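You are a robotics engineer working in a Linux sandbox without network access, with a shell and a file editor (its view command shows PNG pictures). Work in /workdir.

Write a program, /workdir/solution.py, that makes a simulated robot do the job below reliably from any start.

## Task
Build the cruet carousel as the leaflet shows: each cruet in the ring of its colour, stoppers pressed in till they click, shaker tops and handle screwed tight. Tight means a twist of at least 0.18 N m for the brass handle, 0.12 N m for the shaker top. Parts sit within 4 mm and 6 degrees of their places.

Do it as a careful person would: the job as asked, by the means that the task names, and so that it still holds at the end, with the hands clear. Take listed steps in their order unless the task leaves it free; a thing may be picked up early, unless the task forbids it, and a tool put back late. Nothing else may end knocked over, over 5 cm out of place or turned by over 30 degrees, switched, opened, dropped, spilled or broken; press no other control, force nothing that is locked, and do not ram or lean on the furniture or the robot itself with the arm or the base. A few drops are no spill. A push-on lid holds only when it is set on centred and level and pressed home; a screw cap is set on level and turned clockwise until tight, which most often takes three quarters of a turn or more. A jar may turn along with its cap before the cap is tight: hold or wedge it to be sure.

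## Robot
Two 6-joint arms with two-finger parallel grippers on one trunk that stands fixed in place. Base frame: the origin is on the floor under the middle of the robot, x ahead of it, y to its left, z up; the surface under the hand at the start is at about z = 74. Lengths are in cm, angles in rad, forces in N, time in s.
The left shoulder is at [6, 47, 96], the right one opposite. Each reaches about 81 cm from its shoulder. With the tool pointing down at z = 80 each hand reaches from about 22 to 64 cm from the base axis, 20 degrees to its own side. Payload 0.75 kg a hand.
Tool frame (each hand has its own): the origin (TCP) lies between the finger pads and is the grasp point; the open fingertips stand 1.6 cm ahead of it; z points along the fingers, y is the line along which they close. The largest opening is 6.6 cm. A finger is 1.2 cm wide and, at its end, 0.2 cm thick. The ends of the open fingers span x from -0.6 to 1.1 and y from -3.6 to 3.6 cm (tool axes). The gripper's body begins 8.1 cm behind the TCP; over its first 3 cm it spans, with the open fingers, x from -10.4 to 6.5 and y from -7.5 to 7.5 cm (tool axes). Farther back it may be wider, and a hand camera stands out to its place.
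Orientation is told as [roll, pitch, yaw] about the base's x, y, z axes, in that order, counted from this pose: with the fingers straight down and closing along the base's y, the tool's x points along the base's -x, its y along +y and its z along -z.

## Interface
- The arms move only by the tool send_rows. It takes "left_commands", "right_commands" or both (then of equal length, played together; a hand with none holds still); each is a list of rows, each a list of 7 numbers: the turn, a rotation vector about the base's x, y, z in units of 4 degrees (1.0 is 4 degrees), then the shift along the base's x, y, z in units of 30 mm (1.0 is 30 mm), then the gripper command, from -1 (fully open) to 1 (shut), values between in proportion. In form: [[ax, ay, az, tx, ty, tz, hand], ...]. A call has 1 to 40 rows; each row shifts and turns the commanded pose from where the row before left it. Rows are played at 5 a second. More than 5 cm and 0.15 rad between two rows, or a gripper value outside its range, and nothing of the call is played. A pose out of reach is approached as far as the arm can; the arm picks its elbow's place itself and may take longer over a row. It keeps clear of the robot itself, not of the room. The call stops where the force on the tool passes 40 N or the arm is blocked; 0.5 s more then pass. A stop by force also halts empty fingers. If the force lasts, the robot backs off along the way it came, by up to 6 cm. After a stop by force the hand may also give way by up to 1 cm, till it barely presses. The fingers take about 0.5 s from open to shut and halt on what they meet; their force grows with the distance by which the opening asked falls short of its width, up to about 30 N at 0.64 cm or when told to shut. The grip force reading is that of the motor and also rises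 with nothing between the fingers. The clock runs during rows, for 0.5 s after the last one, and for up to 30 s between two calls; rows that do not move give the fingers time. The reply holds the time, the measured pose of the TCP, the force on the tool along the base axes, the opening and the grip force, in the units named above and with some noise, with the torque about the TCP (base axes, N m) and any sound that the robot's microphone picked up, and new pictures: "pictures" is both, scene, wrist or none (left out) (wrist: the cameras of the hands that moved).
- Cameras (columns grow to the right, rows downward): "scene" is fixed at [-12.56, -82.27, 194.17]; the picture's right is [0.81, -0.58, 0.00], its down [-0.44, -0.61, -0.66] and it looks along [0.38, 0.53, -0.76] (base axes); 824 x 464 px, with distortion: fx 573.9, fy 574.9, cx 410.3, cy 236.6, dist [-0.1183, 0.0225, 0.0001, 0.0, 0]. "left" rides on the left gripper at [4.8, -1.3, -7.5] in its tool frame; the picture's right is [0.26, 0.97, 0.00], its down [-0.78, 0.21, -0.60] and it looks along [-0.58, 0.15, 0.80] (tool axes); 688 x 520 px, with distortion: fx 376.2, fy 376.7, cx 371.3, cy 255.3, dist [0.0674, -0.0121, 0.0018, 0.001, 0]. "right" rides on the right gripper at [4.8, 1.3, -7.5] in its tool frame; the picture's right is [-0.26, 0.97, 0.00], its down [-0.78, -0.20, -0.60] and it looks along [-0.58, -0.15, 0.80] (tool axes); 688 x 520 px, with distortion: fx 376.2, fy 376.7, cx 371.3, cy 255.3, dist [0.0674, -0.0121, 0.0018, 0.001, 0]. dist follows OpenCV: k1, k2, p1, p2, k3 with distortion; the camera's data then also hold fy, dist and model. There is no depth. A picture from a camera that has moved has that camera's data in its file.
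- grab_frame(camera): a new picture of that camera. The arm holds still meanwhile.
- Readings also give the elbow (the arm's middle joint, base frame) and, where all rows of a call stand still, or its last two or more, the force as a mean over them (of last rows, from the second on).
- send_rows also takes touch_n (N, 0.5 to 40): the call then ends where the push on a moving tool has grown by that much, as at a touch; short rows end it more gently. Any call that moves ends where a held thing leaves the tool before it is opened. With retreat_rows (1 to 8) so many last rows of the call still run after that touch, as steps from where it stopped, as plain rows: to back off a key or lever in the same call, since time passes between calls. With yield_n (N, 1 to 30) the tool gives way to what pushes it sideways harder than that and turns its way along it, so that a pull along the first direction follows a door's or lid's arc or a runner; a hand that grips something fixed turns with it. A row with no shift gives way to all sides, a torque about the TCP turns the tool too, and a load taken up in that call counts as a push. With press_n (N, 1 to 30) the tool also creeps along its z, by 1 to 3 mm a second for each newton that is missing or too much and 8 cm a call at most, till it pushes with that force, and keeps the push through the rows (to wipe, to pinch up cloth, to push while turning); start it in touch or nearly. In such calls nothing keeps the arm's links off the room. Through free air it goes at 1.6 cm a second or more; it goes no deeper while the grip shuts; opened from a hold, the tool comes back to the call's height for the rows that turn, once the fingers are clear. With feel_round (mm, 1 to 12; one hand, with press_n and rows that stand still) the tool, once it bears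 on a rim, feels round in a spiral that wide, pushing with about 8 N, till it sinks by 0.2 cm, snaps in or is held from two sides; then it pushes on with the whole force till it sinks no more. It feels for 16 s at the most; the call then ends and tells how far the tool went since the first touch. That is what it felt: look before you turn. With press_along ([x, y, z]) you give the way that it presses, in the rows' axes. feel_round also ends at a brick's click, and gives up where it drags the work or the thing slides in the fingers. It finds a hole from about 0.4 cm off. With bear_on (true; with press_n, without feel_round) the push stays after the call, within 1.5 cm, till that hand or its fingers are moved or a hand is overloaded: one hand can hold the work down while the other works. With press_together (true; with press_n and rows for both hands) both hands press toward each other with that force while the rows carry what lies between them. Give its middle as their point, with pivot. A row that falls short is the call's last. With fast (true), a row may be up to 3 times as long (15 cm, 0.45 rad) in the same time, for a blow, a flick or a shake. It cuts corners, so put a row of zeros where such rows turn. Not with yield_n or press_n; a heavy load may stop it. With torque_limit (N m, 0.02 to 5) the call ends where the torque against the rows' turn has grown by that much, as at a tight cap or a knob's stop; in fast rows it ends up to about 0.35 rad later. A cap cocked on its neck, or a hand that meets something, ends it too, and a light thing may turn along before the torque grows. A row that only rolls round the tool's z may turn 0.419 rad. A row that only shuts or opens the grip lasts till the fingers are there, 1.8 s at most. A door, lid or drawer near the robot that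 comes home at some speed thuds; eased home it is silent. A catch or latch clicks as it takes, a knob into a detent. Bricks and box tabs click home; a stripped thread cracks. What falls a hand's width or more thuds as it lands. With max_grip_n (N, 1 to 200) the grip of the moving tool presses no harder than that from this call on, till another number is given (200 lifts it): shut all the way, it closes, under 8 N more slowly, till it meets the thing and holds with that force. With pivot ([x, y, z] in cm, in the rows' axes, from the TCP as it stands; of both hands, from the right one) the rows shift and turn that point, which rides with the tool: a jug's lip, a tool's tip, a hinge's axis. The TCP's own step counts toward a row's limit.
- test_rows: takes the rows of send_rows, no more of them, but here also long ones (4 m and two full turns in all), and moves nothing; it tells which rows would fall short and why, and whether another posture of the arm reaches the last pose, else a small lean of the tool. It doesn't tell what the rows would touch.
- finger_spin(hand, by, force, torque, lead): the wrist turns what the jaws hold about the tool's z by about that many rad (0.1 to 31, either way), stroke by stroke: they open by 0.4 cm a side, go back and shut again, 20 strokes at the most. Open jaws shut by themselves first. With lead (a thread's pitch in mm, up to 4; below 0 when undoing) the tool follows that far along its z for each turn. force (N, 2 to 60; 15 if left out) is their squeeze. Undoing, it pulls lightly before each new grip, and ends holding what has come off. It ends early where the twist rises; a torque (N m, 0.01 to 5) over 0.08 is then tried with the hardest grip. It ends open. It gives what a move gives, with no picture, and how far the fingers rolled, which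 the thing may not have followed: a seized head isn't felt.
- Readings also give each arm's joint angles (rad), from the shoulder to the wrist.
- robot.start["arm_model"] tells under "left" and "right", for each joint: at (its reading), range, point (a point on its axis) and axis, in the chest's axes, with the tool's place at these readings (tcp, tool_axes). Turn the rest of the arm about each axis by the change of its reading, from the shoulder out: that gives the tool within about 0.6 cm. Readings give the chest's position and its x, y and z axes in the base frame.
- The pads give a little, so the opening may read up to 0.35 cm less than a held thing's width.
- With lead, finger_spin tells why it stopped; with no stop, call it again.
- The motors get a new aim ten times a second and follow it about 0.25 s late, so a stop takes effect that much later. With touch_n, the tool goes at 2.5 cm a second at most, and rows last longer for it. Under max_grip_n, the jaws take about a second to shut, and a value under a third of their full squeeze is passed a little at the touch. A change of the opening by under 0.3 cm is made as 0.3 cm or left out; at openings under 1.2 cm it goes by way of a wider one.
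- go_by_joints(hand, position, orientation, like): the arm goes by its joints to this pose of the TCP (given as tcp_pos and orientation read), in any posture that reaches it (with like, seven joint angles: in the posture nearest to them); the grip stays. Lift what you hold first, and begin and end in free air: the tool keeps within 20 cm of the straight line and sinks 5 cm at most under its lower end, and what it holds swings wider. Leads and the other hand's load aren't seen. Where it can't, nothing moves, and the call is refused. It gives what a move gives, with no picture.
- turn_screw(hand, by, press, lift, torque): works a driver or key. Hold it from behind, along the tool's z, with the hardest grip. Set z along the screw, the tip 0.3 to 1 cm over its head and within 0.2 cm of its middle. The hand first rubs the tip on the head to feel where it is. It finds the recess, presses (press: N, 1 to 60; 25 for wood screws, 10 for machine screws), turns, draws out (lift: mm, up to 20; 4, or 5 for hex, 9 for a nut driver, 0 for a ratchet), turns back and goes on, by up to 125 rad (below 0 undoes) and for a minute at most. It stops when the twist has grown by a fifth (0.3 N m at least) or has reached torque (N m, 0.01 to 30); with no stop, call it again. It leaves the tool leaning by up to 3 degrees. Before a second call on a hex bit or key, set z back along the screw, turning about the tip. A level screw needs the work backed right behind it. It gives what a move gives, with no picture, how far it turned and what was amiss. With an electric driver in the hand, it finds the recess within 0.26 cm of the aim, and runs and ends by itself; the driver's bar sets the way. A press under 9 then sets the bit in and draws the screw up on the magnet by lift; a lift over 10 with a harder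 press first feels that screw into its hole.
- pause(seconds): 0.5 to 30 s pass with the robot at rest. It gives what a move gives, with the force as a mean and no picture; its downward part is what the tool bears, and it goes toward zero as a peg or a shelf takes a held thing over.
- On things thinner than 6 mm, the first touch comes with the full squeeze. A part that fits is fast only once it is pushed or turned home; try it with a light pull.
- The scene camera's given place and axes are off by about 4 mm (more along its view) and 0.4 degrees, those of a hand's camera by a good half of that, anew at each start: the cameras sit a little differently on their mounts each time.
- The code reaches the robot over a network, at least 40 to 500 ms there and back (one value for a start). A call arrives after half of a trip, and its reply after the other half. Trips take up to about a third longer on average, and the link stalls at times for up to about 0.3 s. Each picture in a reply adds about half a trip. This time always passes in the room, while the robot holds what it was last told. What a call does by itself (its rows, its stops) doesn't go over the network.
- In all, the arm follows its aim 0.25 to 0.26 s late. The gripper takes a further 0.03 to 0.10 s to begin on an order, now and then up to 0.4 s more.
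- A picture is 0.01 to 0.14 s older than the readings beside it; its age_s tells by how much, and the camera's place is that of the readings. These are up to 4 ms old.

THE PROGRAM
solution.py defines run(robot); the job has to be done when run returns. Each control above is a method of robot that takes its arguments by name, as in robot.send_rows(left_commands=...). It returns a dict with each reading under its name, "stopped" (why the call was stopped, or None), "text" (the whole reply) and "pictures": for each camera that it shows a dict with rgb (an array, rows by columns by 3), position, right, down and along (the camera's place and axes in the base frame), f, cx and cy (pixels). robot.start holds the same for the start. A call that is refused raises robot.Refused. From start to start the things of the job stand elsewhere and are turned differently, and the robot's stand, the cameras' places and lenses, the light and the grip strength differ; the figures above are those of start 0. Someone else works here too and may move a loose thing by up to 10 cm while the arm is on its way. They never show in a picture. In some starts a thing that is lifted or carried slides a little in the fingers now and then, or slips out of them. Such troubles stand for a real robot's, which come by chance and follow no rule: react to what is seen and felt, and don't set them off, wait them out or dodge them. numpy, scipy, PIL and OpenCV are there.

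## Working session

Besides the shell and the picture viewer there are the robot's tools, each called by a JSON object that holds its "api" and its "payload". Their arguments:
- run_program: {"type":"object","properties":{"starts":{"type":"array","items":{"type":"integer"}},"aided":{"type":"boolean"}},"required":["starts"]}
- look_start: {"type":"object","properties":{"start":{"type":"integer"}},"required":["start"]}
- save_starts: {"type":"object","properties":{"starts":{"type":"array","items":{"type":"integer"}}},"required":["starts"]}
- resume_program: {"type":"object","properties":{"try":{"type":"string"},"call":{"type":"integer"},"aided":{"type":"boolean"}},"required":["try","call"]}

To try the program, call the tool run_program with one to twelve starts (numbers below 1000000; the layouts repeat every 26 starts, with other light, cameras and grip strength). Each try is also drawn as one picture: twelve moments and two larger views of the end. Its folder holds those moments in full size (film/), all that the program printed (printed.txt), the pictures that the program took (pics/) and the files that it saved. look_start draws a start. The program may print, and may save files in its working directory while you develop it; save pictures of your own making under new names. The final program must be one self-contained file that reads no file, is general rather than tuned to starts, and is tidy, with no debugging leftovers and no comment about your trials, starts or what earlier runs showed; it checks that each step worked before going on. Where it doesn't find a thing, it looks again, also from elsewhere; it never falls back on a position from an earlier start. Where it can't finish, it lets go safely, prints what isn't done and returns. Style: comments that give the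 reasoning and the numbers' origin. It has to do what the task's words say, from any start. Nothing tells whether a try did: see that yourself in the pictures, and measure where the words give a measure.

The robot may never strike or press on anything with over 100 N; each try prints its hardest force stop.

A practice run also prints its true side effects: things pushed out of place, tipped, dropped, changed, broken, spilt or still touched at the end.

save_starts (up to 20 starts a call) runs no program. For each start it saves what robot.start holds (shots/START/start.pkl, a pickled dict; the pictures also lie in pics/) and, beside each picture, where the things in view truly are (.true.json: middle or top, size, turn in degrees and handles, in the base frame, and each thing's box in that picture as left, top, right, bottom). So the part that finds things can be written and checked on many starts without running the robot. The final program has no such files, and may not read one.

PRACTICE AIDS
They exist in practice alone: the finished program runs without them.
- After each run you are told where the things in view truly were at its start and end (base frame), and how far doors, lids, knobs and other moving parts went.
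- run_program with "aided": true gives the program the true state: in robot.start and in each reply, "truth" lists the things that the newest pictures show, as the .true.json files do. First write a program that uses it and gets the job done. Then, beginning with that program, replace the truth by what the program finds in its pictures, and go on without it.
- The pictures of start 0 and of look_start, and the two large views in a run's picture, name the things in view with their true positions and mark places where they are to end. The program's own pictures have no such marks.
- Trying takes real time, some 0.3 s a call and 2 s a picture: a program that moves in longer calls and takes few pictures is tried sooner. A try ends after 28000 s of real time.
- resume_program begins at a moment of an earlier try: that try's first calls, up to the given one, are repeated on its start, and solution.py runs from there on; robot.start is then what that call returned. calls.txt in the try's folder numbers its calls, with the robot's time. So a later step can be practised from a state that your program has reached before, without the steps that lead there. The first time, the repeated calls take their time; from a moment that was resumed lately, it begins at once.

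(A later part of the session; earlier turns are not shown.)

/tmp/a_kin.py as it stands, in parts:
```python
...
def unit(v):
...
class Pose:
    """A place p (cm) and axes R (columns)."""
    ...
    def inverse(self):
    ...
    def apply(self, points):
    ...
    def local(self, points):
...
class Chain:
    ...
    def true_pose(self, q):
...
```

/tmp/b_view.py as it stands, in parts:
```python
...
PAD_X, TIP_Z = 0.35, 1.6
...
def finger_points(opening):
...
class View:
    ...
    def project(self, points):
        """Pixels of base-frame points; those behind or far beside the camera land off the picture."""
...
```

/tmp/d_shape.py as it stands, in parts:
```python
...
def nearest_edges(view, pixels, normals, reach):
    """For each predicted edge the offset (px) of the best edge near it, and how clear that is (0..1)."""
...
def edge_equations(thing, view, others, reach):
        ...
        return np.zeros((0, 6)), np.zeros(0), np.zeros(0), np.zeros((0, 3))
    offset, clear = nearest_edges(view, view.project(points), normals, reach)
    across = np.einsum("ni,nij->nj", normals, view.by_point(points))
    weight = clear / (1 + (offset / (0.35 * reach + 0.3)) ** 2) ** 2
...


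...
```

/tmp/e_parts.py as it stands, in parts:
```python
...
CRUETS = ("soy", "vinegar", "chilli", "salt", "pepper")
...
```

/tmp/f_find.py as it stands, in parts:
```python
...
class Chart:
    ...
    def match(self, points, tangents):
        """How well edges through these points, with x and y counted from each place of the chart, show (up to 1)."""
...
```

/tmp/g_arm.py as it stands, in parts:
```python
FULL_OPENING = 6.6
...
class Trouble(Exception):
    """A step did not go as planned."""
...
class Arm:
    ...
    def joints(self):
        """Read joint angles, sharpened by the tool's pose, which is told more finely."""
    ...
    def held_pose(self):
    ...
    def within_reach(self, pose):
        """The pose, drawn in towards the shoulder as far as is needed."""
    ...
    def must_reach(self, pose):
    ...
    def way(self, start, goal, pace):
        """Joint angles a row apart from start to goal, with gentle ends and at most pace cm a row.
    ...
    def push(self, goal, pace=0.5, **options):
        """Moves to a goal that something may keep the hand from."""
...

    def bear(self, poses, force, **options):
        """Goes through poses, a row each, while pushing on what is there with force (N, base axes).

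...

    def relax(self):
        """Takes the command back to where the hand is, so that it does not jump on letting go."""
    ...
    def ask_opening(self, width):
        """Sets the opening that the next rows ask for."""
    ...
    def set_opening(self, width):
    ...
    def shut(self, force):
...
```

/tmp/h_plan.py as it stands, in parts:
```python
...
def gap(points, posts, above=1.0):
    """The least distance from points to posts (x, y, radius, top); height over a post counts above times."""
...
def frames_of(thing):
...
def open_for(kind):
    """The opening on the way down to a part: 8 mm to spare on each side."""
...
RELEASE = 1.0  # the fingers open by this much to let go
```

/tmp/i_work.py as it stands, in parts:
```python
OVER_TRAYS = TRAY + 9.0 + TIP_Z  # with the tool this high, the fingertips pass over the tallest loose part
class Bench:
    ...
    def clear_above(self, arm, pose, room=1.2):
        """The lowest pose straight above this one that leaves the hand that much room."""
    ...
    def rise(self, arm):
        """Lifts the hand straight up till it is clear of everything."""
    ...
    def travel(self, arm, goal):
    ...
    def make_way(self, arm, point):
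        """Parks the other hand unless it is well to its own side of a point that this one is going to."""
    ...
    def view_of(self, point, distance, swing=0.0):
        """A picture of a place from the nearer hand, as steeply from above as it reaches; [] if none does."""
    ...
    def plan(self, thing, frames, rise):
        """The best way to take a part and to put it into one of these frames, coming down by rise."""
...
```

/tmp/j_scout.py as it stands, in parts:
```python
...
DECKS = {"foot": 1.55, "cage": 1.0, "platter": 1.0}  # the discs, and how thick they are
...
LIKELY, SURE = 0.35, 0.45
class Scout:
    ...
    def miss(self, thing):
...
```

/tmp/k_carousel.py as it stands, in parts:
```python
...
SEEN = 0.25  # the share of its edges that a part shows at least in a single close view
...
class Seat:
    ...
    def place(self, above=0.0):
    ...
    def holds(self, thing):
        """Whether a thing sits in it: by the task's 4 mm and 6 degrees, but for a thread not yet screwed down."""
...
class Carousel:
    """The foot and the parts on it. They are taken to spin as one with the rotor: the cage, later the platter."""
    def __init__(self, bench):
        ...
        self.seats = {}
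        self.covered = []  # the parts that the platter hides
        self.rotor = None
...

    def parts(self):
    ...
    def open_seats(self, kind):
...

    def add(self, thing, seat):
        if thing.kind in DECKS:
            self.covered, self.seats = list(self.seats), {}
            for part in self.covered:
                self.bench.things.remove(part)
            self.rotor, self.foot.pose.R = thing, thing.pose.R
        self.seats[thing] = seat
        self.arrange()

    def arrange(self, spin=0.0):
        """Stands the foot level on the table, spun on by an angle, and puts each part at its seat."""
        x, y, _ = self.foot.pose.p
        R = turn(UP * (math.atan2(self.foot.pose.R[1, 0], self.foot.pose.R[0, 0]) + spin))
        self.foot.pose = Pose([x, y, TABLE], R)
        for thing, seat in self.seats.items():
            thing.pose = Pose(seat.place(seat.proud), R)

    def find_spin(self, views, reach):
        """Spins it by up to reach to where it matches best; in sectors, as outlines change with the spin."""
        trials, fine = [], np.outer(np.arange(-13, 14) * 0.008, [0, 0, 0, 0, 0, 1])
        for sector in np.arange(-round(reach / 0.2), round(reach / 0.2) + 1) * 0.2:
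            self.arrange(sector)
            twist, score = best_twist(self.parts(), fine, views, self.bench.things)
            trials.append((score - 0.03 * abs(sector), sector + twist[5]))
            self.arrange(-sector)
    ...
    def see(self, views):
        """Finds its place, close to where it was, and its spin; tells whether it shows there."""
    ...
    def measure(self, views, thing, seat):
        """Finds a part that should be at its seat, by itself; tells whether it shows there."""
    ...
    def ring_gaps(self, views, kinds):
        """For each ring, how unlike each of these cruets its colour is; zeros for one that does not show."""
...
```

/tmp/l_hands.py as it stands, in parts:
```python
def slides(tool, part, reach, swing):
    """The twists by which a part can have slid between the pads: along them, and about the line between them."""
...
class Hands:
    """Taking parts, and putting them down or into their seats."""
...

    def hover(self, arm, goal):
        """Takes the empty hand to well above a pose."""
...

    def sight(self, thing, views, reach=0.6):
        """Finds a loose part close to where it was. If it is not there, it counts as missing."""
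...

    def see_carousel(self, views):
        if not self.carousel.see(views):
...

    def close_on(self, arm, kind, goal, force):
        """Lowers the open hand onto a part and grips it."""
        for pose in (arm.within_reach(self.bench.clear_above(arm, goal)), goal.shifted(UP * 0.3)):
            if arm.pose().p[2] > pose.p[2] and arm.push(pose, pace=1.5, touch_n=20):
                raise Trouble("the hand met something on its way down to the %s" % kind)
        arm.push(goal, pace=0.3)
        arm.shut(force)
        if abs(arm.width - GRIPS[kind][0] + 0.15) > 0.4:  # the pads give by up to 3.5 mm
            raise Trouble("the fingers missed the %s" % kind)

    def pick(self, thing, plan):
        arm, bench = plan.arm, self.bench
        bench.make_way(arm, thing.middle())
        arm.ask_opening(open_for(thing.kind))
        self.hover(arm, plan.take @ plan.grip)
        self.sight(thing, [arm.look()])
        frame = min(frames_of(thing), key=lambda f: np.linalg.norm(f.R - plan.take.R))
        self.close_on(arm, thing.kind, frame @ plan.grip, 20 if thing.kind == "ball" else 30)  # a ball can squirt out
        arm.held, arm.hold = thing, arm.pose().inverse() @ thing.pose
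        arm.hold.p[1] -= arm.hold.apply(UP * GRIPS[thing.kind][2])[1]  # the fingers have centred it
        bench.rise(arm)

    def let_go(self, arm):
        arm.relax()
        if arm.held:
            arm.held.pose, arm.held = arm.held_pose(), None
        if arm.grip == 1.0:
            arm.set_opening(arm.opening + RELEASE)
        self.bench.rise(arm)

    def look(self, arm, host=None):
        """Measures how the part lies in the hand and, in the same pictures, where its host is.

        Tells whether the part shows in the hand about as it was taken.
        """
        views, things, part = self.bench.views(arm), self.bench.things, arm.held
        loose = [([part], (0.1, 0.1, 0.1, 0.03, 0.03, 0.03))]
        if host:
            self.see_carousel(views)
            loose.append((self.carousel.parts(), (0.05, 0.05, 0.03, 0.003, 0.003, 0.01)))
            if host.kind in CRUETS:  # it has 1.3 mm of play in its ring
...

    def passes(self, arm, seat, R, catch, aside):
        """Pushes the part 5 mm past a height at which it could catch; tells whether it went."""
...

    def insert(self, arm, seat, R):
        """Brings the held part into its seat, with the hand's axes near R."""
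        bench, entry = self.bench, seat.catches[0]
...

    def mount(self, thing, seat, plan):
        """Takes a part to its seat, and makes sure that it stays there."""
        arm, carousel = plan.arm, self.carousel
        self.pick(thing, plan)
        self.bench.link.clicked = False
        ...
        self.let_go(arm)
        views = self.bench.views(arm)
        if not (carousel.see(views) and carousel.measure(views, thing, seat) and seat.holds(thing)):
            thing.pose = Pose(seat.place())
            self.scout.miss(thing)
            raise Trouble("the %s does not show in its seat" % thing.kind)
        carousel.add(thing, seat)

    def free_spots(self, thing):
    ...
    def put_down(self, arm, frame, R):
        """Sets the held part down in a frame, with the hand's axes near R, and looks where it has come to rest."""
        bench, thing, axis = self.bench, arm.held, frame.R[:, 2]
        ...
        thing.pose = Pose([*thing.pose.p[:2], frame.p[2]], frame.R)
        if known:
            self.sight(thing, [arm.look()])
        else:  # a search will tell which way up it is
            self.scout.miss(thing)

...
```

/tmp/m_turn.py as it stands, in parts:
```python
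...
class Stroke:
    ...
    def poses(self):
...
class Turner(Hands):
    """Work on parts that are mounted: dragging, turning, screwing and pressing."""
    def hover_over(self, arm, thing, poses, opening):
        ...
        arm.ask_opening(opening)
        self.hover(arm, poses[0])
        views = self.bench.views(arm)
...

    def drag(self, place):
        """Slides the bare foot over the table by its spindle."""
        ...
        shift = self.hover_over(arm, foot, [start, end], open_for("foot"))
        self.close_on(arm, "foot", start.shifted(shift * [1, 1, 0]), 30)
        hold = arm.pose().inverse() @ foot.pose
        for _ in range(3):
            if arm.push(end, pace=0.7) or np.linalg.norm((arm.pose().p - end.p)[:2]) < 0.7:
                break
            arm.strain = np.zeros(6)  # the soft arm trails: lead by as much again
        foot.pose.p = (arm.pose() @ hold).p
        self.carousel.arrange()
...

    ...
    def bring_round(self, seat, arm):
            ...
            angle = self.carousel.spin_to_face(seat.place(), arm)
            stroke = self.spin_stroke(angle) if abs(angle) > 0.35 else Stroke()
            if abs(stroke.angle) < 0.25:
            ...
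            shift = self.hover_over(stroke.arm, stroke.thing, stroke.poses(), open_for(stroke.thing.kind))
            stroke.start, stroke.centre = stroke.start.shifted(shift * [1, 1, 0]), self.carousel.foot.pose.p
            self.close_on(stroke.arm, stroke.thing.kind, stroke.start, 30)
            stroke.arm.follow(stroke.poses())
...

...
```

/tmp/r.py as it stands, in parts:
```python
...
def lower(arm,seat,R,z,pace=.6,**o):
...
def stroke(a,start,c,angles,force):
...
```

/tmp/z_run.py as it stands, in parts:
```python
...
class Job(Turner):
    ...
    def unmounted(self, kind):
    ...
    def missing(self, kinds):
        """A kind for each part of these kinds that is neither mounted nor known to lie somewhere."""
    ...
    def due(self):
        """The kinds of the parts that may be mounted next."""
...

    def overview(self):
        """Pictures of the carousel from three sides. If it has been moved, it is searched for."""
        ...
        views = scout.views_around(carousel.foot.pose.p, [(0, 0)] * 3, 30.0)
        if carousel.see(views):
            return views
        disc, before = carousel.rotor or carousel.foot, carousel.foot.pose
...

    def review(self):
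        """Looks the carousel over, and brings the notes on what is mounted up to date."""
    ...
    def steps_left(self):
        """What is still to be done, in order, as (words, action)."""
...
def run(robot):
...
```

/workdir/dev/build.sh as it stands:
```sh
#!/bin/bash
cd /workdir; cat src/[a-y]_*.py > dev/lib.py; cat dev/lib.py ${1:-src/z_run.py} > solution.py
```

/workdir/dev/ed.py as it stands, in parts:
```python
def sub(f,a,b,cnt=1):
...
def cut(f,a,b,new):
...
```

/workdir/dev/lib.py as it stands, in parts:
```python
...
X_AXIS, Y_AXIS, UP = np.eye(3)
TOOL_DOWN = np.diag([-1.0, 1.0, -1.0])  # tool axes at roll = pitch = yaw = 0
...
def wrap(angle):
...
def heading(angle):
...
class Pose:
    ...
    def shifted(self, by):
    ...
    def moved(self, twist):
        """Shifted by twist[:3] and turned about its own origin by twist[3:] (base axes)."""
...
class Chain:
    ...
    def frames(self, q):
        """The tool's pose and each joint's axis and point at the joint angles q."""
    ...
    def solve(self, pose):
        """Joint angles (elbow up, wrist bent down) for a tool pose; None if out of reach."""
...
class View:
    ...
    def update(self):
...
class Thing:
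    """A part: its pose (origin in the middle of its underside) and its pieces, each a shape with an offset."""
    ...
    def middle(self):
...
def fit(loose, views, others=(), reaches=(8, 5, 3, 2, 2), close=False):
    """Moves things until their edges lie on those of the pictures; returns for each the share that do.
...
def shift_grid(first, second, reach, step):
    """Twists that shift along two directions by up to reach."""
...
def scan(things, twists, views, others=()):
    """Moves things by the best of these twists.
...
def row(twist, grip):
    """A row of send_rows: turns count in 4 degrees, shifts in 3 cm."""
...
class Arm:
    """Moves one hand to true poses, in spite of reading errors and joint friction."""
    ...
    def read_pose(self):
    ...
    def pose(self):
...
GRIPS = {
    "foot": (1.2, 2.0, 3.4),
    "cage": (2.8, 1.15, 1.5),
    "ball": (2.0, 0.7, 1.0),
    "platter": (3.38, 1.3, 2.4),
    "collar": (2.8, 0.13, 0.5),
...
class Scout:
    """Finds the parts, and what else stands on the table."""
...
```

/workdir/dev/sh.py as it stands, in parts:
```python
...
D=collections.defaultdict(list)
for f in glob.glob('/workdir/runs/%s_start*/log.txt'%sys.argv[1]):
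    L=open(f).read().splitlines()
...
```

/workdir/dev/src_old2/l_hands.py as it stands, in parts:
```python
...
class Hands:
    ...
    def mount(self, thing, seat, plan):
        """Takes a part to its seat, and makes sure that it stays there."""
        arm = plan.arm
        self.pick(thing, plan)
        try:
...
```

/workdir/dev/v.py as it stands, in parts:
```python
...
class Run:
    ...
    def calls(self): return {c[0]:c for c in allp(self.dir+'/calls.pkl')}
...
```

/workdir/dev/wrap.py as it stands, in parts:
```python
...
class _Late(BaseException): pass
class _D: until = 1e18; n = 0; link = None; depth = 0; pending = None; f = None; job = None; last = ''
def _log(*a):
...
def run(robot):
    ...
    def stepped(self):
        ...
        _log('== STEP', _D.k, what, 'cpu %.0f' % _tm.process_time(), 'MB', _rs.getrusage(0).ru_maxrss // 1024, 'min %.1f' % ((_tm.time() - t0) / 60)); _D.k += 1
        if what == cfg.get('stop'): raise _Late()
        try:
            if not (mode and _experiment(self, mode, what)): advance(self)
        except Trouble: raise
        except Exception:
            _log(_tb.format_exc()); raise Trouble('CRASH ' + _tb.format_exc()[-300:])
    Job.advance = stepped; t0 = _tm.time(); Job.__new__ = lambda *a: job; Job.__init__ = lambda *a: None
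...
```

```bash
cd /workdir/dev; cat > w8.py <<'E'
# shares with the edge search scaled for near things; negative controls displaced by 1.6 cm
from v import *
import lib,collections
e0=lib.edge_equations; NEAR=[0]
def e1(thing,view,others,reach):
    d=np.linalg.norm(thing.middle()-view.pose.p)
    return e0(thing,view,others,reach*min(2.0,max(1.0,NEAR[0]/d)))
lib.edge_equations=e1
D=collections.defaultdict(list); rng=np.random.default_rng(0)
for name in sys.argv[1:]:
    R=Run(name.replace('.','_start')); cnt=collections.Counter()
    for F in R.fits:
        loose=[t for t in F['things'] if t[3]]; kind=loose[0][0]
        if kind in('ball','foot') or len(F['views'])>2: continue
        n=max(v[0] for v in F['views']); V,T,L=R.snap(n); t=L[0]
        if t.kind!=kind or V[0].opening>6: continue
        held=abs(V[0].opening-GRIPS[kind][0]+.15)<.4; key=(kind,'hand' if held else 'free')
        cnt[key]+=1
        if cnt[key]>5: continue
        p0=t.pose; row=[]; a=rng.uniform(0,6.3)
        for near in (0,16,22):
            NEAR[0]=near
            for off in (0,1):
                t.pose=p0.shifted(off*(heading(a)*1.3+UP*.7)); [v.update() for v in V]
                if off: scan([t],shift_grid(X_AXIS,Y_AXIS,.5,.08),V,T)
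                row.append(fit([([t],(.1,.1,.1,.03,.03,.03))],V,T,(4,3,2,2),True)[t])
        D[key].append(row+[np.linalg.norm(t.middle()-V[0].pose.p)])
for k in sorted(D):
    a=np.array(D[k]); print('%-8s%-5s%3d d%4.0f'%(*k,len(a),np.median(a[:,-1])),' | '.join('+%s -%s'%(np.percentile(a[:,i],[0,20,50]),np.percentile(a[:,i+1],[50,100])) for i in (0,2,4)))
E
time python w8.py 025.0 025.1 025.3 025.9 025.19 025.24 026.1 026.4 026.18 026.10 026.24
```

```text
cage    free  18 d  16 +[0.05 0.73 0.78] -[0.11 0.24] | +[0.05 0.74 0.78] -[0.11 0.25] | +[0.06 0.76 0.81] -[0.13 0.25]
cage    hand   8 d  11 +[0.39 0.52 0.66] -[0.16 0.23] | +[0.44 0.54 0.7 ] -[0.17 0.24] | +[0.47 0.56 0.73] -[0.18 0.25]
chilli  free  14 d  14 +[0.28 0.44 0.55] -[0.15 0.35] | +[0.28 0.46 0.56] -[0.16 0.38] | +[0.32 0.49 0.6 ] -[0.17 0.36]
chilli  hand  10 d   9 +[0.14 0.16 0.29] -[0.11 0.21] | +[0.18 0.2  0.35] -[0.14 0.26] | +[0.19 0.21 0.37] -[0.14 0.26]
collar  free  10 d  15 +[0.69 0.69 0.74] -[0.18 0.26] | +[0.71 0.71 0.74] -[0.2  0.29] | +[0.73 0.73 0.75] -[0.21 0.31]
collar  hand   5 d  10 +[0.54 0.57 0.59] -[0.17 0.28] | +[0.59 0.62 0.65] -[0.21 0.31] | +[0.62 0.65 0.68] -[0.22 0.33]
handle  free  29 d  12 +[0.26 0.56 0.58] -[0.16 0.29] | +[0.28 0.6  0.61] -[0.18 0.31] | +[0.28 0.63 0.65] -[0.19 0.33]
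handle  hand   7 d  11 +[0.45 0.48 0.54] -[0.17 0.22] | +[0.51 0.53 0.59] -[0.18 0.27] | +[0.56 0.59 0.61] -[0.2 0.3]
lid     free   6 d  14 +[0.31 0.38 0.57] -[0.12 0.18] | +[0.34 0.43 0.58] -[0.12 0.19] | +[0.39 0.47 0.61] -[0.13 0.22]
lid     hand   3 d   9 +[0.57 0.57 0.58] -[0.19 0.21] | +[0.6  0.61 0.62] -[0.23 0.24] | +[0.61 0.62 0.63] -[0.24 0.24]
pepper  free  13 d  14 +[0.33 0.43 0.49] -[0.15 0.22] | +[0.39 0.45 0.51] -[0.16 0.23] | +[0.47 0.49 0.54] -[0.16 0.26]
pepper  hand   6 d   9 +[0.34 0.35 0.4 ] -[0.18 0.21] | +[0.38 0.43 0.47] -[0.23 0.27] | +[0.39 0.45 0.49] -[0.24 0.28]
platter free  14 d  15 +[0.28 0.43 0.52] -[0.12 0.19] | +[0.3  0.44 0.55] -[0.13 0.19] | +[0.32 0.48 0.58] -[0.16 0.21]
platter hand   8 d  10 +[0.33 0.38 0.49] -[0.16 0.18] | +[0.37 0.43 0.53] -[0.17 0.21] | +[0.4  0.46 0.56] -[0.18 0.21]
salt    free  13 d  13 +[0.35 0.46 0.61] -[0.15 0.19] | +[0.37 0.49 0.61] -[0.16 0.2 ] | +[0.41 0.53 0.66] -[0.19 0.24]
salt    hand  10 d   9 +[0.36 0.42 0.46] -[0.16 0.19] | +[0.45 0.5  0.54] -[0.18 0.24] | +[0.46 0.51 0.55] -[0.19 0.25]
soy     free  12 d  13 +[0.29 0.48 0.51] -[0.16 0.21] | +[0.35 0.51 0.54] -[0.18 0.24] | +[0.4  0.53 0.59] -[0.2  0.25]
soy     hand   6 d   8 +[0.3  0.33 0.42] -[0.16 0.19] | +[0.37 0.44 0.48] -[0.21 0.23] | +[0.39 0.48 0.48] -[0.21 0.24]
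stopper free  12 d  13 +[0.   0.51 0.61] -[0.12 0.19] | +[0.   0.52 0.64] -[0.15 0.23] | +[0.   0.56 0.67] -[0.15 0.24]
stopper hand   5 d   9 +[0.47 0.5  0.65] -[0.13 0.19] | +[0.55 0.59 0.7 ] -[0.15 0.24] | +[0.57 0.61 0.71] -[0.16 0.25]
top     free  10 d  12 +[0.23 0.25 0.45] -[0.16 0.32] | +[0.25 0.27 0.54] -[0.18 0.38] | +[0.28 0.29 0.6 ] -[0.2 0.4]
top     hand   4 d   9 +[0.34 0.47 0.58] -[0.12 0.18] | +[0.39 0.54 0.65] -[0.16 0.24] | +[0.41 0.56 0.67] -[0.17 0.26]
vinegar free  14 d  13 +[0.08 0.44 0.55] -[0.19 0.27] | +[0.08 0.48 0.6 ] -[0.2  0.32] | +[0.09 0.53 0.64] -[0.21 0.34]
vinegar hand   6 d   8 +[0.31 0.33 0.45] -[0.18 0.23] | +[0.38 0.41 0.5 ] -[0.22 0.29] | +[0.39 0.43 0.5 ] -[0.23 0.29]
real	0m34.730s
user	0m34.694s
sys	0m0.241s
```

```bash
cd /workdir/dev; cat u5.py; python - <<'E'
from v import *
R=Run('026_start19'); C=R.calls()
for n in (81,83,91,109): 
    c=C[n]; print(c[1],{k:(v if 'commands' not in k else len(v)) for k,v in c[2].items()}); print(c[3]['text'][:900] if n in(91,) else list(c[3].keys()))
E
```

```text
from u1 import *
for s in map(int,sys.argv[1:]):
    B=load(s); J=Job(Fake(s)); J.bench=B; J.scout=Scout(B); C=J.carousel=Carousel(B); C.foot,=J.unmounted('foot')
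    out=[]
    def drag(place):
        foot=J.carousel.foot; p=B.plan(foot,frames_at(place),6.0)
        out.append('drag %s->%s %.2f %s'%(foot.pose.p[:2],place[:2],p.merit,p.arm and p.arm.side[0])); foot.pose.p=place.copy()
    J.drag=drag; t0=time.process_time()
    lean=lambda plan: math.acos(np.clip(-plan.grip.R[2,2],-1,1))
    def mount(thing,seat,plan):
        out.append('%s %.1f%s%.2f'%(thing.kind[:3],plan.merit,plan.arm.side[0],lean(plan))); C.add(thing,seat)
    def br(seat,arm):
        for _ in range(5):
            a=C.spin_to_face(seat.place(),arm); st=J.spin_stroke(a) if abs(a)>.35 else Stroke()
            if abs(st.angle)<.25: return
            out.append('(spin %.1f/%.1f %s %s)'%(st.angle,a,st.arm.side[0],st.thing.kind[:3])); C.arrange(st.angle)
    def pick(thing,plan): out.append('(move %s %.1f %s %.2f'%(thing.kind,plan.merit,plan.arm.side[0],lean(plan))); J.t=thing
    def pd(arm,frame,R): J.t.pose=frame; out.append('->%.0f)'%math.degrees(frame.tilt()))
    J.mount=mount; J.bring_round=br; J.pick=pick; J.put_down=pd
    def screw(t):
        if t.kind=='top' and J.screw_stroke(t).merit<2: br(C.seats[t],min(B.arms,key=lambda a:a.distance(C.foot.pose.p)))
        st=J.screw_stroke(t); out.append('[screw %.1f %.1f %s]'%(st.merit,st.angle,st.arm and st.arm.side[0])); C.seats[t].loose=False
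    J.screw=screw; J.press=lambda t:setattr(C.seats[t],'loose',False)
    def rv():
        if C.rotor and C.rotor.kind=='platter': C.rings=list(CRUETS)
    J.review=rv; J.free_hand=lambda a:None; J.scout.find=lambda k:None
    J.work()
    print(s,'%.0fs'%(time.process_time()-t0),' '.join(out),[w for w,_ in J.steps_left()],flush=True)
send_rows {'right_commands': 1, 'max_grip_n': 30}
['stopped', 'text', 't', 'left_tcp_pos', 'left_orientation', 'left_wrist_force', 'left_mean force', 'left_ft_torque', 'left_grip_width', 'left_finger_force', 'left_joint angles', 'left_elbow', 'right_tcp_pos', 'right_orientation', 'right_wrist_force', 'right_mean force', 'right_ft_torque', 'right_grip_width', 'right_finger_force', 'right_joint angles', 'right_elbow', "right joints allow a turn about the tool's z of", 'chest position', 'chest axes', 'stops so far', 'truth']
send_rows {'left_commands': 13}
['stopped', 'text', 't', 'left_tcp_pos', 'left_orientation', 'left_wrist_force', 'left_ft_torque', 'left_grip_width', 'left_finger_force', 'left_joint angles', 'left_elbow', 'right_tcp_pos', 'right_orientation', 'right_wrist_force', 'right_ft_torque', 'right_grip_width', 'right_finger_force', 'right_joint angles', 'right_elbow', "left joints allow a turn about the tool's z of", 'chest position', 'chest axes', 'stops so far', 'truth']
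send_rows {'right_commands': 11}
t: 187.7
left_tcp_pos: [36.7, 14.97, 97.16]
left_orientation: [-0.049, -0.595, -1.187]
left_wrist_force: [-0.9, 0.7, 0.1]
left_ft_torque: [0.06, 0.04, -0.05]
left_grip_width: 6.6
left_finger_force: 0.1
left_joint angles: [0.661, 0.044, 0.0, 1.941, 0.513, 0.719, -0.857]
left_elbow: [11.69, 42.6, 125.7]
right_tcp_pos: [44.57, -2.5, 78.32]
right_orientation: [0.01, -0.153, 0.761]
right_wrist_force: [-0.1, 0.9, 5.8]
right_ft_torque: [-0.33, 0.08, -0.04]
right_grip_width: 2.69
right_finger_force: 32.7
right_joint angles: [0.857, 0.944, 0.0, 0.99, -0.005, 1.054, 0.098]
right_elbow: [24.2, -26.0, 108.8]
right joints allow a turn about the tool's z of: [2.967, -3.142]
chest position: [-0.01, -0.01, 96.0]
chest axes: [[1.0, 0.0, 0.0001], [0.0, 1.0, 0.0], [-0.0001, 0.0, 1.0]]
stops so far: 1
grab_frame {'camera': 'right'}
['stopped', 'text', 'taken', 'truth']
```

```bash
cd /workdir/dev; cat > /tmp/e1.py <<'E'
from ed import *
# near things
sub('d_shape.py','''    offset, clear = nearest_edges(view, view.project(points), normals, reach)
    across''','''    # Nearer than 20 cm, the sections' own error of some 0.3 mm outgrows a pixel.
    reach *= np.clip(20.0 / np.linalg.norm(thing.middle() - view.pose.p), 1.0, 2.0)
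    offset, clear = nearest_edges(view, view.project(points), normals, reach)
    across''')
# lowering
sub('g_arm.py','''    def bear(self, poses''','''    def lower(self, goal, pace, **options):
        """Like push, but from free air: there only friction has kept the hand off its aim, so that is made up for."""
        self.strain = np.zeros(6)
        return self.push(goal, pace, **options)

    def bear(self, poses''')
# carousel
sub('k_carousel.py','''        self.covered = []  # the parts that the platter hides''','''        self.covered = {}  # the same for the parts that the platter hides''')
cut('k_carousel.py','    def add(self, thing, seat):','    def arrange(','''    def add(self, thing, seat):
        if thing.kind in DECKS:
            self.covered, self.seats, self.rotor = self.seats, {}, thing
            self.bench.things = [other for other in self.bench.things if other not in self.covered]
        self.seats[thing] = seat
        self.arrange()

    def remove(self, thing):
        del self.seats[thing]
        if thing is self.rotor:
            self.covered, self.seats, self.rotor = {}, self.covered, next(iter(self.covered), None)
            self.bench.things += self.seats

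    def takes(self, views, thing, seat):
        """Counts a part as mounted if the views show the carousel with the part in its seat."""
        before = self.foot.pose
        self.add(thing, seat)
        if not (self.see(views) and self.measure(views, thing, seat) and seat.holds(thing)):
            self.remove(thing)
            self.foot.pose = before
        self.arrange()
        return thing in self.seats

''')
# hands
cut('l_hands.py','    def hover(self, arm, goal):','    def sight(','''    def over(self, arm, goal):
        """A pose for the empty hand well above another."""
        top = self.bench.clear_above(arm, goal)
        return arm.within_reach(top.shifted(UP * max(0.0, OVER_TRAYS - top.p[2])))

''')
cut('l_hands.py','    def sight(self','    def see_carousel','''    def sight(self, thing, views):
        """Finds a loose part close to where it was."""
        things = self.bench.things
        if thing.kind != "ball":
            scan([thing], shift_grid(X_AXIS, Y_AXIS, 0.6, 0.08), views, things)
        if len(thing.pieces) > 1:
            find_spin(thing, views)
        if fit([([thing], (0.25, 0.25, 0, 0, 0, 0.08))], views, things)[thing] < SEEN:
            self.scout.miss(thing)
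            raise Trouble("the %s is not where it was" % thing.kind)

''')
cut('l_hands.py','    def close_on(self','    def passes(','''    def close_on(self, arm, kind, goal, force):
        """Lowers the open hand onto a part and grips it.

        It comes down in stages that each make up for the last one's miss: some parts offer only 7 mm to grip.
        """
        for pose in (arm.within_reach(self.bench.clear_above(arm, goal)), goal.shifted(UP * 0.5)):
            if arm.pose().p[2] > pose.p[2] and arm.lower(pose, pace=1.5, touch_n=20):
                raise Trouble("the hand met something on its way down to the %s" % kind)
        for _ in range(3):
            if arm.pose().p[2] > goal.p[2] + 0.15:
                arm.lower(goal, pace=0.3)
        arm.shut(force)
        if abs(arm.width - GRIPS[kind][0] + 0.15) > 0.4:  # the pads give by up to 3.5 mm
            raise Trouble("the fingers missed the %s" % kind)

    def pick(self, thing, plan):
        arm, bench, goal = plan.arm, self.bench, plan.take @ plan.grip
        # The camera looks ahead of the fingers, so a hand that leans outward has the part below its picture.
        blind = self.over(arm, goal).local(thing.middle())[0] > 2.5
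        if blind:
            self.sight(thing, bench.view_of(thing.middle(), 23.0))
        bench.make_way(arm, thing.middle())
        arm.ask_opening(open_for(thing.kind))
        bench.travel(arm, self.over(arm, goal))
        if not blind:
            self.sight(thing, [arm.look()])
        frame = min(frames_of(thing), key=lambda f: np.linalg.norm(f.R - plan.take.R))
        try:
            self.close_on(arm, thing.kind, frame @ plan.grip, 20 if thing.kind == "ball" else 30)  # a ball can squirt out
        except Trouble:
            self.scout.miss(thing)
            raise
        arm.held, arm.hold = thing, arm.pose().inverse() @ thing.pose
        arm.hold.p[1] -= arm.hold.apply(UP * GRIPS[thing.kind][2])[1]  # the fingers have centred it
        bench.rise(arm)

    def let_go(self, arm):
        """Opens the fingers to where they have most room, lest one of them drags the part along, and lifts the hand."""
        arm.relax()
        pose = arm.pose()
        if arm.held:
            arm.held.pose, arm.held = arm.held_pose(), None
        if arm.grip == 1.0:
            posts = self.bench.posts()
            posts = posts[posts[:, 3] > pose.apply(UP * TIP_Z)[2] + 0.3]
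            widths = np.minimum(arm.opening + RELEASE * np.array([1.0, 1.4, 1.9, 2.4]), FULL_OPENING)
            arm.set_opening(max(widths, key=lambda width: gap(pose.apply(finger_points(width)), posts)))
        self.bench.rise(arm)

    def look(self, arm, host=None):
        """Measures how the part lies in the hand and, in the same pictures, where its host is.

        Tells whether the part shows in the hand about as it was taken.
        """
        views, things, part = self.bench.views(arm), self.bench.things, arm.held
        loose = [([part], (0.1, 0.1, 0.1, 0.03, 0.03, 0.03))]
        if host:
            self.see_carousel(views)
            loose.append((self.carousel.parts(), (0.05, 0.05, 0.03, 0.003, 0.003, 0.01)))
            if host.kind in CRUETS:  # it has 1.3 mm of play in its ring
                scan([host], shift_grid(X_AXIS, Y_AXIS, 0.22, 0.05), views, things)
                loose.append(([host], (0.08, 0.08, 0.03, 0.005, 0.005, 0)))
        tool, hold, best = views[0].tool, arm.hold, SEEN
        for reach, swing in ((0.4, 0.0), (1.2, 0.5)):  # it may have slid in the fingers
            if best < LIKELY:
                part.pose = tool @ hold
                if part.kind != "ball":
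                    scan([part], slides(tool, part, reach, swing), views, things)
                share = fit(loose, views, things, (4, 3, 2, 2), True)[part]
                if share > best:
                    arm.hold, best = tool.inverse() @ part.pose, share + 0.04
        return best > SEEN

''')
sub('l_hands.py','''        views = self.bench.views(arm)
        if not (carousel.see(views) and carousel.measure(views, thing, seat) and seat.holds(thing)):
            thing.pose = Pose(seat.place())
            self.scout.miss(thing)
            raise Trouble("the %s does not show in its seat" % thing.kind)
        carousel.add(thing, seat)
''','''        if not self.carousel.takes(self.bench.views(arm), thing, seat):
            self.scout.miss(thing)
            raise Trouble("the %s does not show in its seat" % thing.kind)
''')
sub('l_hands.py','arm, carousel = plan.arm, self.carousel\n','arm = plan.arm\n')
sub('l_hands.py','''with the hand's axes near R, and looks where it has come to rest."""''','''with the hand's axes near R."""''')
sub('l_hands.py','''        if known:
            self.sight(thing, [arm.look()])
        else:  # a search''','''        if not known:  # a search''')
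# turner
cut('m_turn.py','''        self.hover(arm, poses[0])''','''    def drag(''','''        self.bench.travel(arm, self.over(arm, poses[0]))
        views = self.bench.views(arm)
        self.see_carousel(views)
        seat = self.carousel.seats.get(thing)
        if seat and seat.loose:
            if self.carousel.measure(views, thing, seat) and seat.holds(thing):
                seat.proud = max(0.0, thing.pose.p[2] - seat.place()[2])
            else:  # the hand may hide it; if it has gone, the fingers will tell
                self.carousel.arrange()
        return thing.pose.p - before

''')
cut('m_turn.py','''        for _ in range(3):
            if arm.push(end''','''        foot.pose.p = (arm''','''        way = [arm.chain.true_pose(q) for q in arm.way(arm.joints(), arm.must_reach(end), 0.7)]
        arm.bear(way, 7.0 * unit(end.p - start.p))  # the foot's friction, by how far the soft arm trails without this
''')
sub('m_turn.py','if abs(angle) > 0.35 else','if abs(angle) > 0.5 else')
E
PYTHONPATH=. python /tmp/e1.py; grep -n "hover(" ../src/*.py; sed -n 1,30p u1.py
```

```text
from tools import *
import lib
class Fake:
    class Refused(Exception): pass
    def __init__(self,s): self.start=start_of(s%26)
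def bench_of(s):
    B=Bench(Link(Fake(s))); return B
def stock(s):
    B=bench_of(s); C={a.side:a.chain for a in B.arms}; V=kept_views(f'009_start{s}',s,C)[1]
    f=f'/workdir/runs/009_start{s}/tracks.pkl'; lib.feature_tracks=lambda v: pickle.load(open(f,'rb'))
    S=Scout(B); S.survey=lambda:V; S.views_around=lambda *a:[]; S.take_stock(); return B,S,V
def save(B,s):
    pickle.dump(dict(arms={a.side:(a.chain.errors,a.chain.white) for a in B.arms},things=[(t.kind,t.pose.p,t.pose.R) for t in B.things],fix=B.fixtures,
      trays=[(t.pose.p,t.pose.R) for t in B.trays]),open(f'/workdir/runs/009_start{s}/stock.pkl','wb'))
def load(s):
    B=bench_of(s); D=pickle.load(open(f'/workdir/runs/009_start{s}/stock.pkl','rb'))
    for a in B.arms: a.chain.errors,a.chain.white=D['arms'][a.side]
    B.things=[Thing(k,Pose(p,R)) for k,p,R in D['things']]; B.fixtures=D['fix']; B.trays=[Plate(Pose(*t),(16.7,15.5),1.5) for t in D['trays']]
    return B
if __name__=='__main__':
  for s in map(int,sys.argv[1:]):
    t0=time.process_time(); B,S,V=stock(s); T=truth_of(s); dt=time.process_time()-t0; save(B,s)
    out=[]
    for t in B.things:
        sh=fit([([t],(1e-3,)*6)],V,B.things,(2,))[t]; g=colour_gap(t.colours(V,B.things),t.kind) if t.kind in COLOURS else 0
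        e=min(np.hypot(*(np.array(q)-t.middle()[:2])) for q in T[t.kind]) if t.kind in T else 0
        out.append('%s%s %.0f/%.0f%s'%(t.kind[:3],'' if t.upright() else '(L)',100*sh,100*g,' e%.1f'%e if e>1.1 else ''))
    print(s,'%.0fs'%dt,len(B.things),len(B.fixtures),' '.join(out),flush=True)
```

```bash
cd /workdir/dev; cat > /tmp/e2.py <<'E'
from ed import *
sub('k_carousel.py','''            self.bench.things = [other for other in self.bench.things if other not in self.covered]
''','''            self.bench.things = [other for other in self.bench.things if other not in self.covered]
            self.foot.pose = Pose(self.foot.pose.p, thing.pose.R)
''')
cut('l_hands.py','''        for pose in (arm.within_reach(self.bench.clear_above''','''        arm.shut(force)''','''        for pose in (arm.within_reach(self.bench.clear_above(arm, goal)), goal.shifted(UP * 0.5)):
            if arm.pose().p[2] > pose.p[2]:
                if arm.lower(pose, pace=1.5, touch_n=20) or arm.pose().p[2] > pose.p[2] + 1.0:
                    raise Trouble("the hand met something on its way down to the %s" % kind)
        for _ in range(2):
            if arm.pose().p[2] > goal.p[2] + 0.15:
                arm.lower(goal, pace=0.3)
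''')
cut('l_hands.py','''        tool, hold, best = views''','''    def passes(''','''        tool, trials = views[0].tool, []
        # If it shows poorly, it may have slid in the fingers; but a wide search also finds more by chance.
        for reach, swing, chance in ((0.4, 0.0, 0.0), (1.2, 0.5, 0.04)):
            part.pose = tool @ arm.hold
            if part.kind != "ball":
                scan([part], slides(tool, part, reach, swing), views, things)
            share = fit(loose, views, things, (4, 3, 2, 2), True)[part]
            trials.append((share - chance, tool.inverse() @ part.pose))
            if share > LIKELY:
                break
        share, hold = max(trials, key=lambda trial: trial[0])
        if share > SEEN:
            arm.hold = hold
        return share > SEEN

''')
sub('m_turn.py','start.shifted(shift * [1, 1, 0]), 30)','start.shifted(shift), 30)')
sub('m_turn.py','''            stroke.start, stroke.centre = stroke.start.shifted(shift * [1, 1, 0]), self.carousel.foot.pose.p
''','''            # A little higher than for lifting: fingertips that bear on the cage would brake it.
            stroke.start, stroke.centre = stroke.start.shifted(shift + UP * 0.1), self.carousel.foot.pose.p
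''')
sub('z_run.py','''    def overview(self):''','''    def shows(self, views):
        """Whether the views show the carousel. A platter that has gone missing may have slid down the spindle."""
        for seat in self.carousel.open_seats("platter") if "platter" in self.missing(self.due()) else ():
            platter = Thing("platter", Pose(seat.place()))
            if self.carousel.takes(views, platter, seat):
                self.bench.things.append(platter)
        return self.carousel.see(views)

    def overview(self):''')
sub('z_run.py','''        if carousel.see(views):
            return views''','''        if self.shows(views):
            return views''')
sub('z_run.py','''                if carousel.see(views):''','''                if self.shows(views):''')
sub('/workdir/dev/wrap.py','''        if what == cfg.get('stop'): raise _Late()
''','''        if what == cfg.get('stop') or _D.troubles > cfg.get('troubles', 7): raise _Late()
''')
sub('/workdir/dev/wrap.py','''        except Trouble: raise
        except Exception:
''','''        except Trouble: _D.troubles += 1; raise
        except Exception:
            _D.troubles += 3
''')
sub('/workdir/dev/wrap.py',"class _D: until","class _D: troubles = 0; until")
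E
PYTHONPATH=. python /tmp/e2.py; ./dev.sh
cat > mock.py <<'E'
# the whole job on a kinematic stand-in without pictures: finds crashes and planning dead ends
from v import *
import lib,traceback
class Mock:
    class Refused(Exception): pass
    def __init__(s,J):
        s.J=J; s.r=J.bench.link.reply; s.cmd={a.side:a.read_pose() for a in J.bench.arms}; s.width=2; s.calls=0; s.pics=0; s.rows=0; s.tw=0
    def send_rows(s,**k):
        s.calls+=1; text=''
        for a in s.J.bench.arms:
            rows=k.get(a.side+'_commands')
            if not rows: continue
            assert 1<=len(rows)<=40; s.rows+=len(rows)
            for w in np.array(rows):
                assert np.linalg.norm(w[3:6]*3)<5 and np.linalg.norm(np.radians(w[:3]*4))<.15 and abs(w[6])<=1,w
                s.cmd[a.side]=s.cmd[a.side].moved(np.r_[w[3:6]*3,np.radians(w[:3]*4)])
            P=a.chain.frames(a.aim)[0] if a.aim is not None and getattr(a,'bearing_at',None) is None else a.bearing_at or s.cmd[a.side]
            q=a.chain.solve(P); s.r[a.side+'_tcp_pos']=list(P.p); s.r[a.side+'_orientation']=list(Rotation.from_matrix(P.R@TOOL_DOWN.T).as_euler('xyz'))
            s.r[a.side+'_joint angles']=list(np.insert(q,2,0)); g=rows[-1][6]
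            s.r[a.side+'_grip_width']=s.width if g==1 else (1-g)*3.3
            s.r[a.side+'_ft_torque']=[0,0,s.tw]
        return dict(stopped=None,text=s.text)
    text=''
    def grab_frame(s,camera):
        s.pics+=1
        return dict(stopped=None,text='',pictures={camera:dict(rgb=np.zeros((8,8,3),np.uint8),position=[0,0,100],right=[1,0,0],down=[0,1,0],along=[0,0,1],f=376,cx=4,cy=4)})
lib.fit=lambda loose,*a,**k:{t:.6 for g,_ in loose for t in g}
lib.scan=lambda *a,**k:None; lib.find_spin=lambda *a,**k:None; lib.best_twist=lambda t,tw,*a:(np.zeros(6),.5); lib.showing_through=lambda *a:0
Carousel.count_rings=lambda *a:None; Scout.looks_right=lambda *a:True
def rr(s,v): s.rings=list(np.random.default_rng(1).permutation(CRUETS)); s.rings=[str(x) for x in s.rings]
Carousel.read_rings=rr; Scout.find=lambda s,k:None
co,be,pr=Hands.close_on,Arm.bear,Turner.press
def close_on(s,arm,kind,goal,force): M.width=GRIPS[kind][0]-.15; return co(s,arm,kind,goal,force)
def bear(s,poses,force,**k):
    s.bearing_at=s.chain.frames(s.must_reach(poses[-1]))[0]
    loose=[(t,x) for t,x in M.J.carousel.seats.items() if x.loose]
    if loose:
        t,x=loose[0]; end={'handle':33,'top':9.4}.get(t.kind,99); M.tw=.06+(.25 if x.turned>end-.5 else 0)+(.2 if x.turned>end else 0)
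        M.text='heard: snap' if t.kind=='stopper' and -force[2]>14 else ''
    r=be(s,poses,force,**k); M.text=''; s.bearing_at=None; return r
Hands.close_on,Arm.bear=close_on,bear
def note(cls,name,f):
    o=getattr(cls,name)
    def g(s,*a,**k):
        r=o(s,*a,**k); OUT.append(f(r,*a)); return r
    setattr(cls,name,g)
lean=lambda R: math.acos(np.clip(-R[2,2],-1,1))
note(Hands,'mount',lambda r,t,s,p:'%s%s%.2f'%(t.kind[:3],p.arm.side[0].upper(),lean(p.grip.R)))
note(Hands,'set_up',lambda r,t:'(setup %s)'%t.kind)
note(Turner,'spin_stroke',lambda r,a:'(spin %.1f/%.1f)'%(r.angle,a))
note(Turner,'screw_stroke',lambda r,a:'[%.1f]'%-r.angle)
note(Turner,'press',lambda r,a:'press'); note(Turner,'drag',lambda r,a:'drag%s'%a[:2])
note(Bench,'watch',lambda r,*a:'' if M.J.bench.observer else 'NOWATCH')
if __name__=='__main__':
  for name in sys.argv[1:]:
    R=Run(name.replace('.','_start')); J=R.job(1); M=J.bench.link.robot=Mock(J); OUT=[]; t0=time.process_time()
    lib.print=lambda *a:OUT.append('\n   !%s'%a)
    for a in J.bench.arms: a.bearing_at=None
    lib.Job=lambda r:J
    try: run(None)
    except Exception: OUT.append(traceback.format_exc())
    lib.Job=Job
    print(name,'cpu %.0f calls %d rows %d pics %d'%(time.process_time()-t0,M.calls,M.rows,M.pics),' '.join(filter(None,OUT)),flush=True)
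E
time python mock.py 026.19 026.0
```

```text
026.19 cpu 24 calls 614 rows 3910 pics 177 drag[41.92 -0.5 ] cagR0.15 balL0.00 balL0.00 balL0.15 balL0.15 (spin -2.6/-2.6) balL0.00 balL0.00 plaL0.30 colL0.15 hanL0.45 [2.2] [2.2] [2.2] [2.2] [2.2] [2.2] [2.2] [2.2] [2.2] [2.2] [2.2] [2.2] [2.2] [2.2] [2.2] [2.2] salR0.00 chiR0.15 (spin -2.0/-2.0) pepR0.00 soyR0.45 (spin -2.5/-2.5) vinR0.30 lidR0.00 stoR0.00 press stoR0.15 press (spin -2.5/-2.5) topR0.00 [5.2] [5.2] [5.2] topR0.00 [5.2] [5.2] [5.2] 
   !The carousel is built.
026.0 cpu 23 calls 538 rows 3581 pics 151 drag[33. -9.] cagR0.00 balL0.15 balL0.00 balL0.30 (spin -1.6/-1.6) balL0.00 balL0.15 (spin -2.1/-2.1) balL0.00 plaL0.30 colL0.30 hanL0.30 [5.2] [5.2] [5.2] [5.2] [5.2] [5.2] [5.2] salR0.00 chiR0.00 pepR0.00 vinR0.00 soyR0.00 lidR0.00 stoR0.00 press stoR0.00 press topR0.00 [5.2] [5.2] [5.2] topR0.00 [5.2] [5.2] [5.2] 
   !The carousel is built.
real	0m47.090s
user	0m47.197s
sys	0m0.088s
```

```bash
cd /workdir/dev; (python mock.py 026.1 026.4 026.5 026.9 > /tmp/m1.txt 2>&1 &  python mock.py 026.10 026.18 026.20 026.24 > /tmp/m2.txt 2>&1; wait); cat /tmp/m1.txt /tmp/m2.txt
cat > w9.py <<'E'
# replays the platter's check on recorded views
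from v import *
from w2 import steps_of
import bisect,re,lib
for name in sys.argv[1:]:
    R=Run(name.replace('.','_start')); S=steps_of(R); L=open(R.dir+'/log.txt').read()
    n=int(re.search(r'(\d+) +[\d.]+ PRINT Looking again, since the platter does not',L)[1])
    k=S[bisect.bisect_left([a for a,b in S],n)-1][1]; V,T,_=R.snap(n); J=R.job(k); C=J.carousel; C.covered={}
    t,=J.unmounted('platter'); seat,=C.open_seats('platter'); t.pose=Pose(seat.place(),t.pose.R); t0=time.process_time()
    ok=C.takes(V,t,seat); print(name,n,len(V),ok,'%.1fs'%(time.process_time()-t0),'%.2f'%C.match(V,0),C.measure(V,t,seat),t.pose.p-seat.place(),len(J.bench.things))
    # as after a slip: the review that followed
    J=R.job(k+1); C=J.carousel; C.covered={}; ns=[m for m in R.meta if m>n][:3]; V=[R.view(m) for m in ns]; J.scout.views_around=lambda *a:V
    J.review(); print('   review',ns,[t.kind for t in C.seats],C.rings,J.steps_left()[0][0],len(J.bench.things),np.round(C.ring_gaps(V,C.rings),1).diagonal())
E
python w9.py 026.0 026.5 026.10 026.19 026.20 026.24
```

```text
026.1 cpu 29 calls 554 rows 3827 pics 159 drag[33.  -0.5] cagR0.00 balL0.00 balL0.00 balL0.00 balL0.00 balL0.00 (spin 2.9/2.9) balL0.00 plaL0.00 colL0.00 hanL0.00 [5.2] [5.2] [5.2] [5.2] [5.2] [5.2] [5.2] salR0.00 chiR0.00 pepR0.00 vinR0.00 (spin -2.8/-2.8) soyR0.00 (spin -2.5/-2.5) lidR0.00 stoR0.00 press stoR0.15 press topR0.00 [5.2] [5.2] [5.2] (spin -2.5/-2.5) topR0.00 [5.2] [5.2] [5.2] 
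   !The carousel is built.
026.4 cpu 27 calls 577 rows 3845 pics 163 drag[41.26 -4.  ] cagR0.15 balL0.00 balL0.15 balL0.15 balL0.30 (spin 2.4/2.4) balL0.00 balL0.15 plaL0.45 colL0.45 hanL0.30 [5.2] [5.2] [5.2] [5.2] [5.2] [5.2] [5.2] salR0.00 chiR0.00 pepR0.00 vinR0.45 (spin -3.0/-3.0) soyR0.30 (spin -2.5/-2.5) lidR0.00 stoR0.00 press (spin 2.5/2.5) stoR0.00 press topR0.00 [5.2] [5.2] [5.2] (spin 2.5/2.5) topR0.00 [5.2] [5.2] [5.2] 
   !The carousel is built.
026.5 cpu 25 calls 610 rows 4034 pics 177 drag[42.36 -0.5 ] cagR0.30 balL0.00 balL0.00 balL0.00 (spin -2.0/-2.0) balL0.00 balL0.00 (spin -2.1/-2.1) balL0.00 plaL0.15 colL0.15 hanL0.30 [2.4] [2.4] [2.4] [2.4] [2.4] [2.4] [2.4] [2.4] [2.4] [2.4] [2.4] [2.4] [2.4] [2.4] chiR0.00 salR0.00 (spin -1.7/-1.7) pepR0.00 soyR0.30 (spin -2.5/-2.5) vinR0.45 lidR0.15 stoR0.45 press stoR0.60 press (spin -2.5/-2.5) topR0.00 [5.2] [5.2] [5.2] topR0.15 [5.2] [5.2] [5.2] 
   !The carousel is built.
026.9 cpu 26 calls 665 rows 4293 pics 187 drag[47.76 -4.5 ] cagR0.30 balL0.30 balL0.30 balL0.45 (spin 2.0/2.0) balL0.30 balL0.30 (spin 2.1/2.1) balL0.30 plaL0.60 colL0.45 hanL0.60 [2.2] [2.2] [2.2] [2.2] [2.2] [2.2] [2.2] [2.2] [2.2] [2.2] [2.2] [2.2] [2.2] [2.2] [2.2] [2.2] salR0.00 chiR0.15 (spin -2.1/-2.1) NOWATCH pepR0.00 vinR0.60 soyR0.60 (spin 2.4/2.5) lidR0.00 stoR0.15 press (spin 2.5/2.6) stoR0.00 press topR0.15 [2.6] [2.6] [2.6] [2.6] [2.6] (spin 2.5/2.6) topR0.00 [5.2] [5.2] [5.2] 
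   !The carousel is built.
026.10 cpu 26 calls 572 rows 3790 pics 159 drag[38.6  4.5] cagR0.30 balL0.00 balL0.00 balL0.00 balL0.00 balL0.00 balL0.00 plaL0.00 colL0.00 hanL0.00 [5.2] [5.2] [5.2] [5.2] [5.2] [5.2] [5.2] salR0.15 pepR0.15 chiR0.30 (spin 2.2/2.4) vinR0.30 soyR0.60 lidR0.15 stoR0.00 press (setup stopper) (setup stopper) stoR0.30 press (spin -2.3/-2.3) topR0.00 [5.2] [5.2] [5.2] topR0.15 [2.2] (spin 3.1/3.1) [5.2] [5.2] 
   !The carousel is built.
026.18 cpu 26 calls 564 rows 3662 pics 153 drag[33.16  5.  ] cagR0.15 balL0.00 balL0.00 balL0.00 balL0.00 balL0.00 balL0.00 plaL0.00 colL0.15 hanL0.00 [5.2] [5.2] [5.2] [5.2] [5.2] [5.2] [5.2] salR0.00 pepR0.15 chiR0.30 (spin 2.5/2.5) vinR0.15 soyR0.30 lidR0.00 stoR0.00 press (setup stopper) (setup stopper) stoR0.15 press (spin -2.5/-2.5) NOWATCH topR0.00 [5.2] [5.2] [5.2] topR0.00 [5.2] [5.2] [5.2] 
   !The carousel is built.
026.20 cpu 25 calls 575 rows 3917 pics 155 drag[ 38.4 -10. ] cagR0.00 balR0.15 balL0.15 balL0.30 (spin -1.9/-1.9) balL0.15 balL0.30 (spin -2.1/-2.1) balL0.15 plaL0.45 colL0.45 hanL0.45 [5.2] [5.2] [5.2] [5.2] [5.2] [5.2] [5.2] salR0.00 chiR0.00 vinR0.00 pepR0.00 soyR0.00 lidR0.00 stoR0.00 press (setup stopper) (setup stopper) stoR0.00 press topR0.00 [5.2] [5.2] [5.2] topR0.00 [5.2] [5.2] [5.2] 
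   !The carousel is built.
026.24 cpu 24 calls 530 rows 3531 pics 151 drag[33.6 -0.5] cagR0.00 balL0.00 balL0.00 balL0.00 balL0.00 balL0.00 balL0.15 plaL0.00 colL0.00 hanL0.00 [5.2] [5.2] [5.2] [5.2] [5.2] [5.2] [5.2] salR0.00 pepR0.00 chiR0.00 (spin 2.5/2.5) vinR0.00 soyR0.15 lidR0.00 stoR0.00 press stoR0.00 press (spin -2.5/-2.5) topR0.00 [5.2] [5.2] [5.2] topR0.00 [5.2] [5.2] [5.2] 
   !The carousel is built.
026.0 354 2 True 0.5s 0.58 True [-0.01  0.   -0.  ] 14
   review [361, 363, 365] ['platter'] ['soy', 'vinegar', 'chilli', 'salt', 'pepper'] mount a collar 14 [0.1 0.1 0.3 0.1 0.2]
026.5 280 2 True 0.5s 0.52 True [ 0.01  0.01 -0.01] 14
   review [287, 289, 291] ['platter'] ['soy', 'vinegar', 'chilli', 'salt', 'pepper'] mount a collar 14 [0.1 0.2 0.2 0.2 0.1]
026.10 268 2 True 0.5s 0.54 True [ 0.01  0.   -0.01] 14
   review [275, 277, 279] ['platter'] ['vinegar', 'chilli', 'salt', 'pepper', 'soy'] mount a collar 14 [0.1 0.2 0.2 0.2 0.1]
026.19 278 2 True 0.5s 0.62 True [ 0.02 -0.01 -0.02] 14
   review [285, 287, 289] ['platter'] ['soy', 'vinegar', 'chilli', 'salt', 'pepper'] mount a collar 14 [0.1 0.1 0.2 0.2 0.1]
026.20 373 2 True 0.6s 0.63 True [ 0.01 -0.01 -0.  ] 14
   review [380, 382, 384] ['platter'] ['vinegar', 'chilli', 'salt', 'pepper', 'soy'] mount a collar 14 [0.1 0.2 0.2 0.4 0.1]
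026.24 282 2 True 0.6s 0.59 True [ 0.03 -0.02 -0.03] 14
   review [289, 291, 293] ['platter'] ['vinegar', 'chilli', 'salt', 'pepper', 'soy'] mount a collar 14 [0.1 0.2 0.2 0.2 0.1]
```

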